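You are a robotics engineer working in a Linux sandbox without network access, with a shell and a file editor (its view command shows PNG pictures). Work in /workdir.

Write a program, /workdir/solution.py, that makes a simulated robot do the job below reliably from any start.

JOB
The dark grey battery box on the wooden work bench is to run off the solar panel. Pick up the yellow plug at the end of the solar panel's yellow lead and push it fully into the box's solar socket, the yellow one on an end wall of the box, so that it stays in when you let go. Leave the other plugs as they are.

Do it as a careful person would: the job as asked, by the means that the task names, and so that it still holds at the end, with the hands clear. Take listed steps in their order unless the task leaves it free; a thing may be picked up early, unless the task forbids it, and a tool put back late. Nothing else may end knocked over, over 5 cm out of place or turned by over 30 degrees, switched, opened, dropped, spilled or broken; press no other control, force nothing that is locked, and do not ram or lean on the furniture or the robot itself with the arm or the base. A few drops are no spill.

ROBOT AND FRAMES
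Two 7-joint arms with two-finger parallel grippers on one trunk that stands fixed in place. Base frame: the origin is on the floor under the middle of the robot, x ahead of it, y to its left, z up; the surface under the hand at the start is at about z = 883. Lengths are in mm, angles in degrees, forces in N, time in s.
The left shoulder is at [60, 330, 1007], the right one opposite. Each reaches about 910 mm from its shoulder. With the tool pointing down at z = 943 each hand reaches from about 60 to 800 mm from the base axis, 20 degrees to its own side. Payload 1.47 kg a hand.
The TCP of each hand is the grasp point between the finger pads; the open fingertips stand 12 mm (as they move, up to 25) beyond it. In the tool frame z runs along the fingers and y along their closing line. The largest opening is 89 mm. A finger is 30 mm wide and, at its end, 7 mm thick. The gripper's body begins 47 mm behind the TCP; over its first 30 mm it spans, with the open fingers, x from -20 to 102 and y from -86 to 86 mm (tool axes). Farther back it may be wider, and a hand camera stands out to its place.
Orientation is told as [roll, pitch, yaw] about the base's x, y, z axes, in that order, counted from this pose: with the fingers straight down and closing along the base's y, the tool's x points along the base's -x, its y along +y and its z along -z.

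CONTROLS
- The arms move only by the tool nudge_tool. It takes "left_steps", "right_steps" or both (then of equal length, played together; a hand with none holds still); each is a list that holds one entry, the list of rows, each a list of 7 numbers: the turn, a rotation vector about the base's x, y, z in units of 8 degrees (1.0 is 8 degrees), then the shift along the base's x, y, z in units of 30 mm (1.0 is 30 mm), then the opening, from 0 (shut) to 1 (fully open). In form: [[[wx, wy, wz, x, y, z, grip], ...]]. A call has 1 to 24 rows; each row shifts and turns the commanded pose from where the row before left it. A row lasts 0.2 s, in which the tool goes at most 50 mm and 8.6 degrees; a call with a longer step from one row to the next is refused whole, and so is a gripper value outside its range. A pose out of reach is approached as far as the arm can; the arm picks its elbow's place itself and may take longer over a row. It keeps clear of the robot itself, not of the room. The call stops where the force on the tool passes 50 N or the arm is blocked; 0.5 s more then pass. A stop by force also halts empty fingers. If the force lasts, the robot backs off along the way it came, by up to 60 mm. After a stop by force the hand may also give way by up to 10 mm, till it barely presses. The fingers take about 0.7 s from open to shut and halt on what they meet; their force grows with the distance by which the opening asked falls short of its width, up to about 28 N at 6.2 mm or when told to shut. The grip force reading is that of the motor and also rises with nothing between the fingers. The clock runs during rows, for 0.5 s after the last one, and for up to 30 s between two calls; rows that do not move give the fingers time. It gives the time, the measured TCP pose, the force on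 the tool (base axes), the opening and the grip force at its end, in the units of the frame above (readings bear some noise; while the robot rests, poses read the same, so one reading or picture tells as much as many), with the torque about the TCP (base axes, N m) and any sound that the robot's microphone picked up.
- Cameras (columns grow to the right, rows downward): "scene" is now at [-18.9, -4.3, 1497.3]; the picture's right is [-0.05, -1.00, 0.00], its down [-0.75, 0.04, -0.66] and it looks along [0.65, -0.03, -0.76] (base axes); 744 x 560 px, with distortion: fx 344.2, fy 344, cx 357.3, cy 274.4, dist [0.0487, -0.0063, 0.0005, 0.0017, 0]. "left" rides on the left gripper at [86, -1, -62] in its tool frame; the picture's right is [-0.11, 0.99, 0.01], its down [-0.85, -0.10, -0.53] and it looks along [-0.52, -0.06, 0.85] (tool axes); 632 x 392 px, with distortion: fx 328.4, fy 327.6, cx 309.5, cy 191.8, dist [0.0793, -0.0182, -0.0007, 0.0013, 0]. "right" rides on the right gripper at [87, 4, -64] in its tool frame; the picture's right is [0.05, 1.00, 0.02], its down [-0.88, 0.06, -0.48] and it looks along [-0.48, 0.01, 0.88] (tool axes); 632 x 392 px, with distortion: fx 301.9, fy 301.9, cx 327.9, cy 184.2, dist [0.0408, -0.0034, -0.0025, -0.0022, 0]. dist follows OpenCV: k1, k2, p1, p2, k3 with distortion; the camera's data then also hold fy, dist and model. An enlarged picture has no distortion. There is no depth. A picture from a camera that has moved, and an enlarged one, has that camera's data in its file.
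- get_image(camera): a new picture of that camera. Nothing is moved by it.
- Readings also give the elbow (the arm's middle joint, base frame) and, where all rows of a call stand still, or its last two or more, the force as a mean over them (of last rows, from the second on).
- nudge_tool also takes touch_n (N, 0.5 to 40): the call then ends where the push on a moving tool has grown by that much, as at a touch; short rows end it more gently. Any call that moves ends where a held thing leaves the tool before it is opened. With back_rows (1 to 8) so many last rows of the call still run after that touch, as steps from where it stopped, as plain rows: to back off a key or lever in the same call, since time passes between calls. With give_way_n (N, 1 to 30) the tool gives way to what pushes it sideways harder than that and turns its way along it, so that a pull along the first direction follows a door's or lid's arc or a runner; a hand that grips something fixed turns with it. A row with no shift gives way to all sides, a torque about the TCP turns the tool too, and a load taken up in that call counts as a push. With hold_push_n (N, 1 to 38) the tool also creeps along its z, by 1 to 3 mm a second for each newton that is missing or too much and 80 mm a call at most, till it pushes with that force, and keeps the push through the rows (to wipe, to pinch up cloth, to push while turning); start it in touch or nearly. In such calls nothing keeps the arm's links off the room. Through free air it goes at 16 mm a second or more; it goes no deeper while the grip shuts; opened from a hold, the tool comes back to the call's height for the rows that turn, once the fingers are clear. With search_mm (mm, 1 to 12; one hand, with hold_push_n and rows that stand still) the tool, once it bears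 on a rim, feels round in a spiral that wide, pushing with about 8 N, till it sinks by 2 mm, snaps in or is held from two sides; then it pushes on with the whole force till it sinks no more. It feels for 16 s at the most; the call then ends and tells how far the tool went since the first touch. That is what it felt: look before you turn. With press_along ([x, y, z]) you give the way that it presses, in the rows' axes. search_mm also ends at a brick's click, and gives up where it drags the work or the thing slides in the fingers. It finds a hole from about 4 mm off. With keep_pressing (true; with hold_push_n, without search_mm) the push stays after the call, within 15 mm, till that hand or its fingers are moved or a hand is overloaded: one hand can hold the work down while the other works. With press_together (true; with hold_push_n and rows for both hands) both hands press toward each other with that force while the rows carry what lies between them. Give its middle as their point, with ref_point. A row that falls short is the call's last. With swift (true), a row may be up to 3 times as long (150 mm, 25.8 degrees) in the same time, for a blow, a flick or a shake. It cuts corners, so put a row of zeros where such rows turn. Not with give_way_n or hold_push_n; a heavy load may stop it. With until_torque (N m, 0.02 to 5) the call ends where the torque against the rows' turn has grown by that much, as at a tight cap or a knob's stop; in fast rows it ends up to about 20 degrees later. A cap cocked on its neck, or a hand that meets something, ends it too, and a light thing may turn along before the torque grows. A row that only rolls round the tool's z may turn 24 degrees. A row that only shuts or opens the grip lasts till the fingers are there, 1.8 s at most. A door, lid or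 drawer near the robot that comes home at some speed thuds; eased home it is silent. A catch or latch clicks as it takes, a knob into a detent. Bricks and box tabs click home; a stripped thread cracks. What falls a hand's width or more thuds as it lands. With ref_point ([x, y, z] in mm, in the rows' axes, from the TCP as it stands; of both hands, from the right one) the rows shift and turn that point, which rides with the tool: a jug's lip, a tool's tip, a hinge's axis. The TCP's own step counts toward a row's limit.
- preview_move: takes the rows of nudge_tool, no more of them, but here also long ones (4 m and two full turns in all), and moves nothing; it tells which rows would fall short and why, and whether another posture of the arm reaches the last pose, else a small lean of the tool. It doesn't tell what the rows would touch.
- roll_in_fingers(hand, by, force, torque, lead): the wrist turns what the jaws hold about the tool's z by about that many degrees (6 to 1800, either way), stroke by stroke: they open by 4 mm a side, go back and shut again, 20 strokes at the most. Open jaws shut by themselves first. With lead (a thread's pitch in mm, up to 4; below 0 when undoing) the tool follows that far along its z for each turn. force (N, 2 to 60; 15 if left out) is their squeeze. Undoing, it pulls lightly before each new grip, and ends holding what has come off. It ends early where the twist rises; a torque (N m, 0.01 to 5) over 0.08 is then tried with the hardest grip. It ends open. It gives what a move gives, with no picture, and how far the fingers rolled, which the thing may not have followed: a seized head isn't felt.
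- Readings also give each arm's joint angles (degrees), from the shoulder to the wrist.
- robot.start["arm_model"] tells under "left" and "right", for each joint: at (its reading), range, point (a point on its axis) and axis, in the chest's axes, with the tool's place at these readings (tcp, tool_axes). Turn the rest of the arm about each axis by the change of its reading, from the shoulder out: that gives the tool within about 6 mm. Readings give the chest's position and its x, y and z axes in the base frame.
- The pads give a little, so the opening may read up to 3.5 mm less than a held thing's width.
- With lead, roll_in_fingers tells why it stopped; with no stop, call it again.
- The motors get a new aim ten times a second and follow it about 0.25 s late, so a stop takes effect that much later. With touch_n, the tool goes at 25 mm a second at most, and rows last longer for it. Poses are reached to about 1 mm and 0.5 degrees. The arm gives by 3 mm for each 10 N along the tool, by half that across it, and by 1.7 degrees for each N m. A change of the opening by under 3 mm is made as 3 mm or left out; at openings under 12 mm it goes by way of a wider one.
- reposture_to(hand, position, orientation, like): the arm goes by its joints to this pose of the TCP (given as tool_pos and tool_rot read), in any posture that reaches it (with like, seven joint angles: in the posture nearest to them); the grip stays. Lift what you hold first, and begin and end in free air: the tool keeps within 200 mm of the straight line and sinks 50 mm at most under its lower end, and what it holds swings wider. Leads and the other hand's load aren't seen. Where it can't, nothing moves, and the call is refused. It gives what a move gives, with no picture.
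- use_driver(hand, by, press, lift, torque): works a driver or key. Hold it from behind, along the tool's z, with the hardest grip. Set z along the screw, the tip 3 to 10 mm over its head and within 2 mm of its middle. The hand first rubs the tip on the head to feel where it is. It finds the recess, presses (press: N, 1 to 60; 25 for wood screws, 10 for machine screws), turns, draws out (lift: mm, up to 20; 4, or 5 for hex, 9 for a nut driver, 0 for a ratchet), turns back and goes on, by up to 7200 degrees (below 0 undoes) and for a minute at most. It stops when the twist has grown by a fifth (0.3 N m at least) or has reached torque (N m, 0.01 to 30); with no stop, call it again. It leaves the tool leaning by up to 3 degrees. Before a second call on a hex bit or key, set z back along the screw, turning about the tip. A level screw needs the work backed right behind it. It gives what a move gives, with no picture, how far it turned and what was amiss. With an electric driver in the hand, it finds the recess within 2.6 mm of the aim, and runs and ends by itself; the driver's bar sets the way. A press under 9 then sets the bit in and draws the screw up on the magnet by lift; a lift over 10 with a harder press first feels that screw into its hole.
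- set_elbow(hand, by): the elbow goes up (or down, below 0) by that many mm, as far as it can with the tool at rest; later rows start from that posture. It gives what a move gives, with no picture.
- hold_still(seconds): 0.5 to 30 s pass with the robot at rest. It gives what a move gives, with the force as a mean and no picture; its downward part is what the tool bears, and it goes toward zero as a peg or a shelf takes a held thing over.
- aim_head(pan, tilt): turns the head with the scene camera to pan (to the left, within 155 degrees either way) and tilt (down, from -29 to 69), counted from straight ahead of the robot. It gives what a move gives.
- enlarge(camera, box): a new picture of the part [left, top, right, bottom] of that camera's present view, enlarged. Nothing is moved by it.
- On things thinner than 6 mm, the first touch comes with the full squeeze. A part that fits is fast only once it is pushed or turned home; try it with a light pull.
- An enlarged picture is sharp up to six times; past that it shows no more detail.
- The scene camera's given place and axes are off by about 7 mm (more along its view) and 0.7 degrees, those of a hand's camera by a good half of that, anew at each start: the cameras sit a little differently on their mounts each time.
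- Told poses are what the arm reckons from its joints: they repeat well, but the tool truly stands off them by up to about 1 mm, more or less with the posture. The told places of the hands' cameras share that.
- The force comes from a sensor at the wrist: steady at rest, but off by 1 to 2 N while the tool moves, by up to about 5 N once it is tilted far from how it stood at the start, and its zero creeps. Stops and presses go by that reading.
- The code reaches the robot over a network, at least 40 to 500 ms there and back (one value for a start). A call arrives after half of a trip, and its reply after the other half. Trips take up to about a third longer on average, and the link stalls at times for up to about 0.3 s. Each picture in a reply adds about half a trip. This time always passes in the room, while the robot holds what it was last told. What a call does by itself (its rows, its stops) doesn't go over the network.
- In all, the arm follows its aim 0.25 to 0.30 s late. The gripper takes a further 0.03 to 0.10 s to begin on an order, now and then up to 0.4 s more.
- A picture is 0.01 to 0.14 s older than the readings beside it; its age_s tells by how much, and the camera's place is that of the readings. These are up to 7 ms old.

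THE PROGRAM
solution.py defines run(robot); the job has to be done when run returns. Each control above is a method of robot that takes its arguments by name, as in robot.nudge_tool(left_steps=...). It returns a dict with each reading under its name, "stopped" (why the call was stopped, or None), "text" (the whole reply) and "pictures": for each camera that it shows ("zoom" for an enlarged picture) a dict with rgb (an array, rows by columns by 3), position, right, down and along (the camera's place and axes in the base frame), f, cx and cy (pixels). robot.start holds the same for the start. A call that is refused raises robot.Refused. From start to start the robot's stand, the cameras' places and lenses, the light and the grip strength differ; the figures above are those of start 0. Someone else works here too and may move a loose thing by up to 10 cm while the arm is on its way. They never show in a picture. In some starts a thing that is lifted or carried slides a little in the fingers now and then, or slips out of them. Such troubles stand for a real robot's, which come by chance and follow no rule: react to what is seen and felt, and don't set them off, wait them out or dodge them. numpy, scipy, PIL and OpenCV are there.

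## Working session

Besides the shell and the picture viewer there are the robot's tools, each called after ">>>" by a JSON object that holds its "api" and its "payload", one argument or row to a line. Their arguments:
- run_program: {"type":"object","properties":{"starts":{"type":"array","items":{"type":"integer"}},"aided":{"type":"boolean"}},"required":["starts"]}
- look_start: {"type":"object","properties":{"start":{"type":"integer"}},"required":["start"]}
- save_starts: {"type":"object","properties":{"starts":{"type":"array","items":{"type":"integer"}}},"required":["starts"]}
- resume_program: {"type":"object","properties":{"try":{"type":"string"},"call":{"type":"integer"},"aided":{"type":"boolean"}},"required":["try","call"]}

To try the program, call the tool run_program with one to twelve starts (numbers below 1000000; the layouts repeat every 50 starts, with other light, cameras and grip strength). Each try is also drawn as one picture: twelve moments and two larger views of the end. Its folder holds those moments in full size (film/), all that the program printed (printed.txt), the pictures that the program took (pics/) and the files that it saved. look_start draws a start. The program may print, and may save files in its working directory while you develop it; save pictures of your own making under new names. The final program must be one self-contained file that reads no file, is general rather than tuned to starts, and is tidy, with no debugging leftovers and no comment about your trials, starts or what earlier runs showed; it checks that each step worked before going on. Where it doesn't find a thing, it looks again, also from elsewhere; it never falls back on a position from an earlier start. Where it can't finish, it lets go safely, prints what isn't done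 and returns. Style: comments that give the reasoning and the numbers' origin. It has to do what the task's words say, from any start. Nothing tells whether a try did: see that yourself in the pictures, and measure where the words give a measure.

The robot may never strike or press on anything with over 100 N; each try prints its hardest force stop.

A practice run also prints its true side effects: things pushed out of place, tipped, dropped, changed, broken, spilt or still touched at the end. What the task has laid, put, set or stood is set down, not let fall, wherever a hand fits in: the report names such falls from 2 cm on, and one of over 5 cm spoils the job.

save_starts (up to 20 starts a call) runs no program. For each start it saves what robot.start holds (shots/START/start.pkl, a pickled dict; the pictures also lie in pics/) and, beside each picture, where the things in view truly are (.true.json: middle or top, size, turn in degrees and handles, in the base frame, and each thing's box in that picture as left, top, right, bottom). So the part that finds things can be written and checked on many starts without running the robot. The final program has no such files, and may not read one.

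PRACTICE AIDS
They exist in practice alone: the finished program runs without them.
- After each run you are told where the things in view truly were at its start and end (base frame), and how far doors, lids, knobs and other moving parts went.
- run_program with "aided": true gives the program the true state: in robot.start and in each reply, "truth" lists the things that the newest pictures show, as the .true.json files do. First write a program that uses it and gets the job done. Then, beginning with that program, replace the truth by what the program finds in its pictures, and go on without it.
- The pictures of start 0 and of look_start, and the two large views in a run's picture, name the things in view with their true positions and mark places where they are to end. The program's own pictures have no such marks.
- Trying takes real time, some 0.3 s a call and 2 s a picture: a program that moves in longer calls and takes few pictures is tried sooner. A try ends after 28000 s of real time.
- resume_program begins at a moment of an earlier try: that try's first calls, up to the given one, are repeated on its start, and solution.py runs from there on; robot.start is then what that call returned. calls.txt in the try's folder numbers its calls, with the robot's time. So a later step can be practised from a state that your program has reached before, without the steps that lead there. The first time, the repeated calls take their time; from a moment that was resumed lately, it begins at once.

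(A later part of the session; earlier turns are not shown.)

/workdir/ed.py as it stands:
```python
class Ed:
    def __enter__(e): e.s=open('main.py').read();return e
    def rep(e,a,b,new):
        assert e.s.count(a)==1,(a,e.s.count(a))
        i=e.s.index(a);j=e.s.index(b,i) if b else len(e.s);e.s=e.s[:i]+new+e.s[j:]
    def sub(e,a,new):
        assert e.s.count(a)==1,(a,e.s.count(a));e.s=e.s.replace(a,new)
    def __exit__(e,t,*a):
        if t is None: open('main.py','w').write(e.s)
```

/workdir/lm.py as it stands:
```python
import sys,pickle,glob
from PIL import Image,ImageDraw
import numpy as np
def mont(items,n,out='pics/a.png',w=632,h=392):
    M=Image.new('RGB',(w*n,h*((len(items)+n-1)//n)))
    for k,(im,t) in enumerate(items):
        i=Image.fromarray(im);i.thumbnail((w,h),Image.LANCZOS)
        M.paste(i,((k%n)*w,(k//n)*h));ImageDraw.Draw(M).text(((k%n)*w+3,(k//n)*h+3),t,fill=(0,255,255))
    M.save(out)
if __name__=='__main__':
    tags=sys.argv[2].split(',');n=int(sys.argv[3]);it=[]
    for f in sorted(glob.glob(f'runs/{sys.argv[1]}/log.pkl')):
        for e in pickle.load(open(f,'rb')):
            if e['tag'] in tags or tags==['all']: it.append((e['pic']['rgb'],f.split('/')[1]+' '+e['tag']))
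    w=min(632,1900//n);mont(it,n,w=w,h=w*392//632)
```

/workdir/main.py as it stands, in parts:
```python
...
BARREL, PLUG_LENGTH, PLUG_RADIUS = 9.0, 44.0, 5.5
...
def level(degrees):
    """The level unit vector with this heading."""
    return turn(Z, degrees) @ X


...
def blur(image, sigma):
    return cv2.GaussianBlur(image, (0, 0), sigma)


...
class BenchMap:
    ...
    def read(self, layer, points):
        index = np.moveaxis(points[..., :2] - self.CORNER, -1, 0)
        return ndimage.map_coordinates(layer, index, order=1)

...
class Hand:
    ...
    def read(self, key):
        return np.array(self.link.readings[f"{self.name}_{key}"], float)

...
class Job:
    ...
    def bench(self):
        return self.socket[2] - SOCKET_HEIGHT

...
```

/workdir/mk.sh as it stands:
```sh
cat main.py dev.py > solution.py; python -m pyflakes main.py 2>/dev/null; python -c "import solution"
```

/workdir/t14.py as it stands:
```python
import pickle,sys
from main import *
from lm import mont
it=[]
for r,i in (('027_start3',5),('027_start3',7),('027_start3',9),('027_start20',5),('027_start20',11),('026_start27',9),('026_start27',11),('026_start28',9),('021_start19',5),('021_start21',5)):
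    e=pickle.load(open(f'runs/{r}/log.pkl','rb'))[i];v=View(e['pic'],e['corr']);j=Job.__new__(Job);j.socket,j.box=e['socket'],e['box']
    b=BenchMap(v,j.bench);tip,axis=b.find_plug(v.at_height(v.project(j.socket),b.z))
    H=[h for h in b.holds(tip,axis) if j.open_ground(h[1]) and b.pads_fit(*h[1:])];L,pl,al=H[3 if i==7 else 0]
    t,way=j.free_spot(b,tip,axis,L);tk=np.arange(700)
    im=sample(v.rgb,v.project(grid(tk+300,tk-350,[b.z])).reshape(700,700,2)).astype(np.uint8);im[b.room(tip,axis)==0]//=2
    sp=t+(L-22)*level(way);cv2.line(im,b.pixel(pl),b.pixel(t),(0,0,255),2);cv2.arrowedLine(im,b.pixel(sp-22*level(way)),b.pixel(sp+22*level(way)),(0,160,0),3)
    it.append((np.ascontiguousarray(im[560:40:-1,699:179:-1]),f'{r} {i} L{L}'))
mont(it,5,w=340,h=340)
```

View /workdir/pics/a.png

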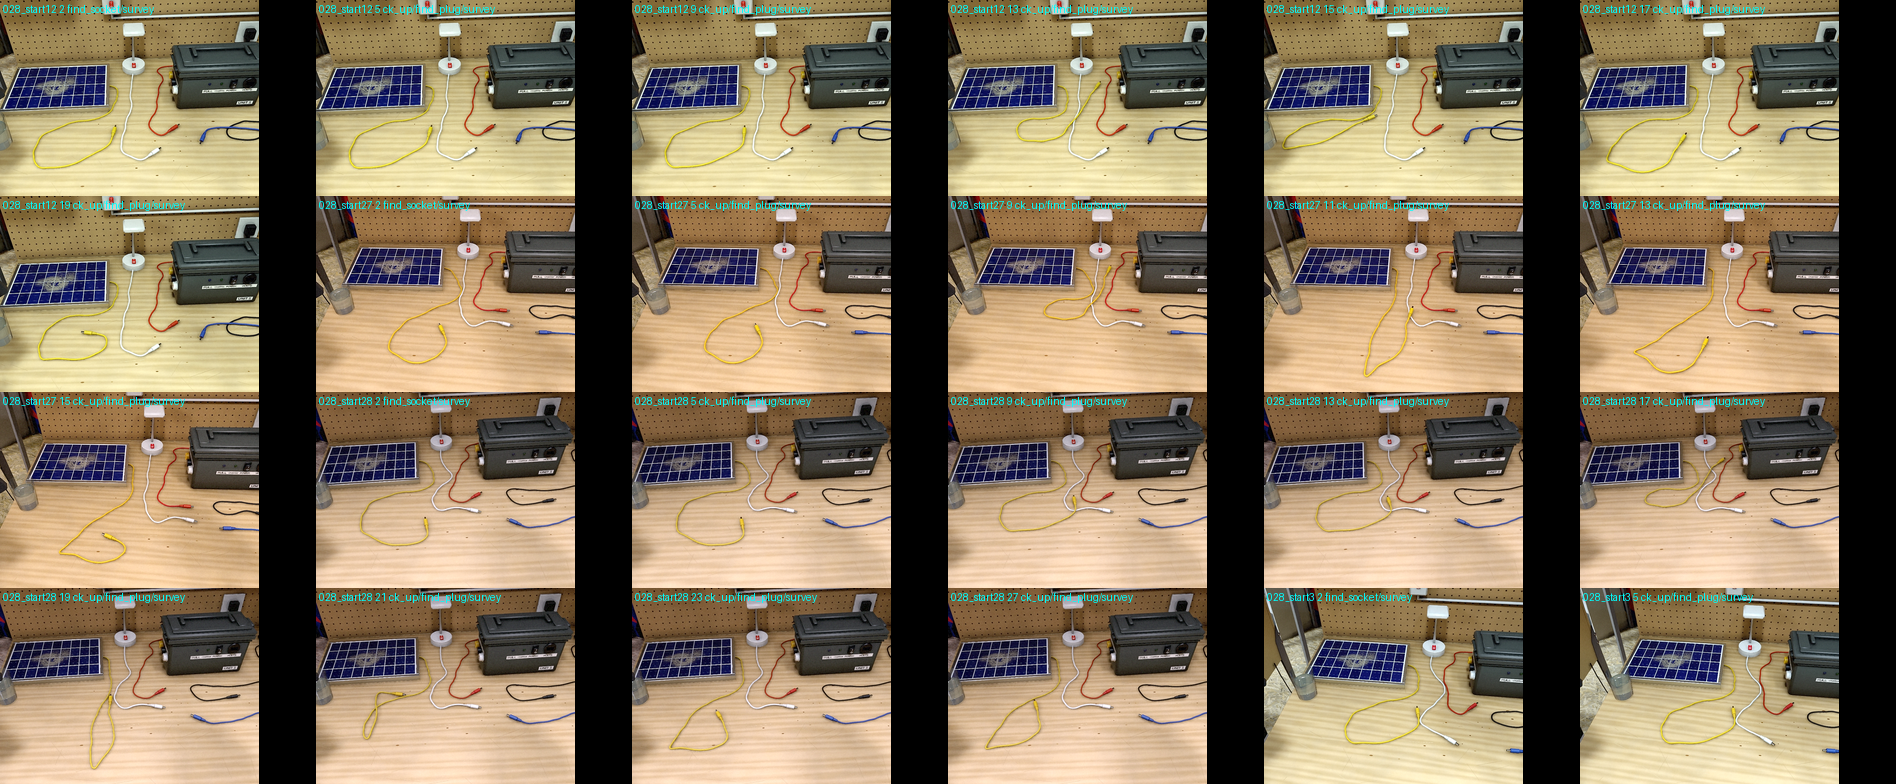

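```bash
cd /workdir && cp main.py main_028.py && cat > e2.py <<'EOF'
from ed import Ed
with Ed() as e:
    e.sub('''                                  | (light < 0.45) & (blur(self.yellow, 2) < 0.05))
''','''                                  | (light < 0.45) & (blur(self.yellow, 2) < 0.05))
        # The distance to whatever is far wider than a plug, and so may stand tall.
        self.from_bulk = ndimage.distance_transform_edt(blur(self.clutter, 10) < 0.7)
''')
    e.sub('''                target = place - (length - PLUG_LENGTH / 2) * level(way)
''','''                # From a hold far back, the plug only comes part of the way this time.
                target = place - min(length - PLUG_LENGTH / 2, 150) * level(way)
''')
    e.sub('''                        - 10 * min(bench.read(room, patch).min(), 35)
''','''                        - 10 * min(bench.read(room, patch).min(), 35)
                        - 3 * min(bench.read(bench.from_bulk, target[None])[0], HAND_RADIUS)
''')
    e.sub('''        """Whether the left hand gets there from above, at any yaw, without its
        body or camera (up to 115 mm out) meeting the box."""''','''        """Whether the left hand gets there from above, at any yaw, clear of the box."""''')
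    e.sub("from_box > 120 + margin","from_box > HAND_RADIUS + margin")
    e.sub('''REACH = 655.0 ''','''HAND_RADIUS = 120.0             # takes in the gripper's body and its camera
REACH = 655.0 ''')
EOF
python e2.py && sed -i "s/('021_start19',5),('021_start21',5))/('021_start19',5),('021_start21',5),('028_start12',13),('028_start27',9),('028_start28',17),('028_start28',19),('028_start3',15))/; s#im\[b.room(tip,axis)==0\]//=2#im[b.room(tip,axis)==0]//=2;im[b.from_bulk==0,0]=200#" t14.py && python t14.py
```

```text
(no output)
```

View /workdir/pics/a.png

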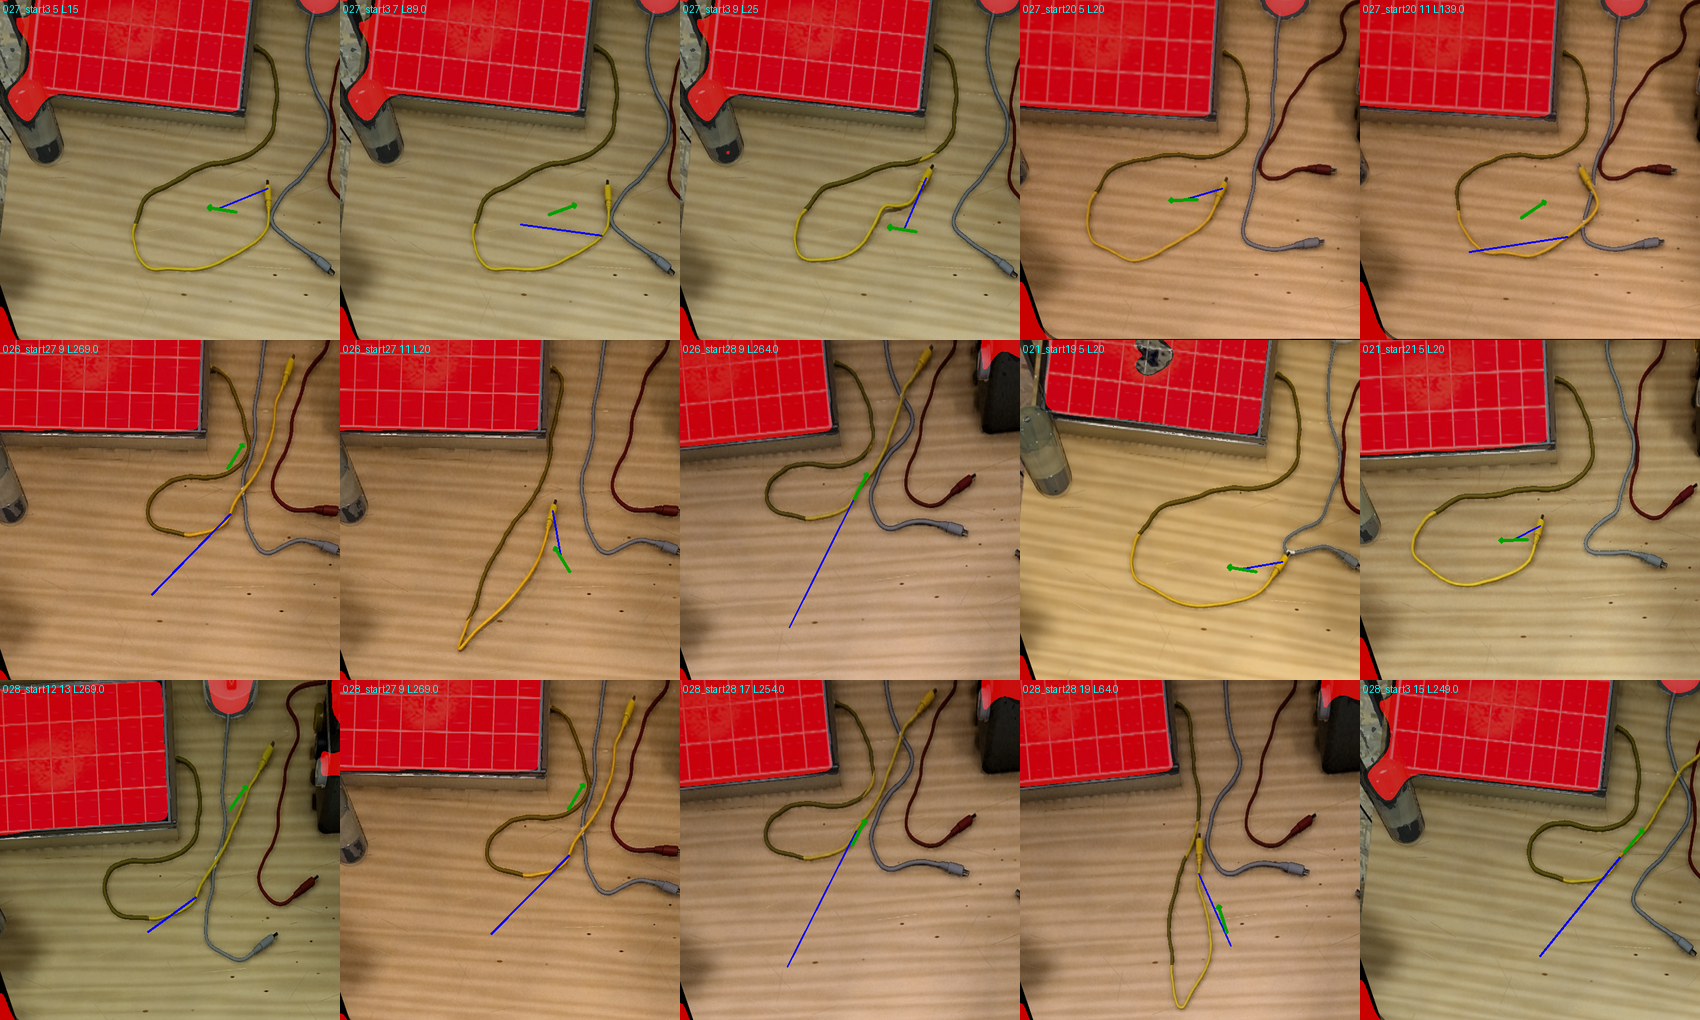

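```bash
cd /workdir && cat > e2.py <<'EOF'
from ed import Ed
with Ed() as e:
    e.sub('''        # The distance to whatever is far wider than a plug, and so may stand tall.
        self.from_bulk = ndimage.distance_transform_edt(blur(self.clutter, 10) < 0.7)
''','')
    e.sub('''                        - 3 * min(bench.read(bench.from_bulk, target[None])[0], HAND_RADIUS)
''','')
    e.sub("# From a hold far back, the plug only comes part of the way this time.","# The hand stays near the free spot, even if the plug then falls short.")
EOF
python e2.py && sed -i "s#;im\[b.from_bulk==0,0\]=200##" t14.py && python t14.py && sh mk.sh
```

```text
(no output)
```

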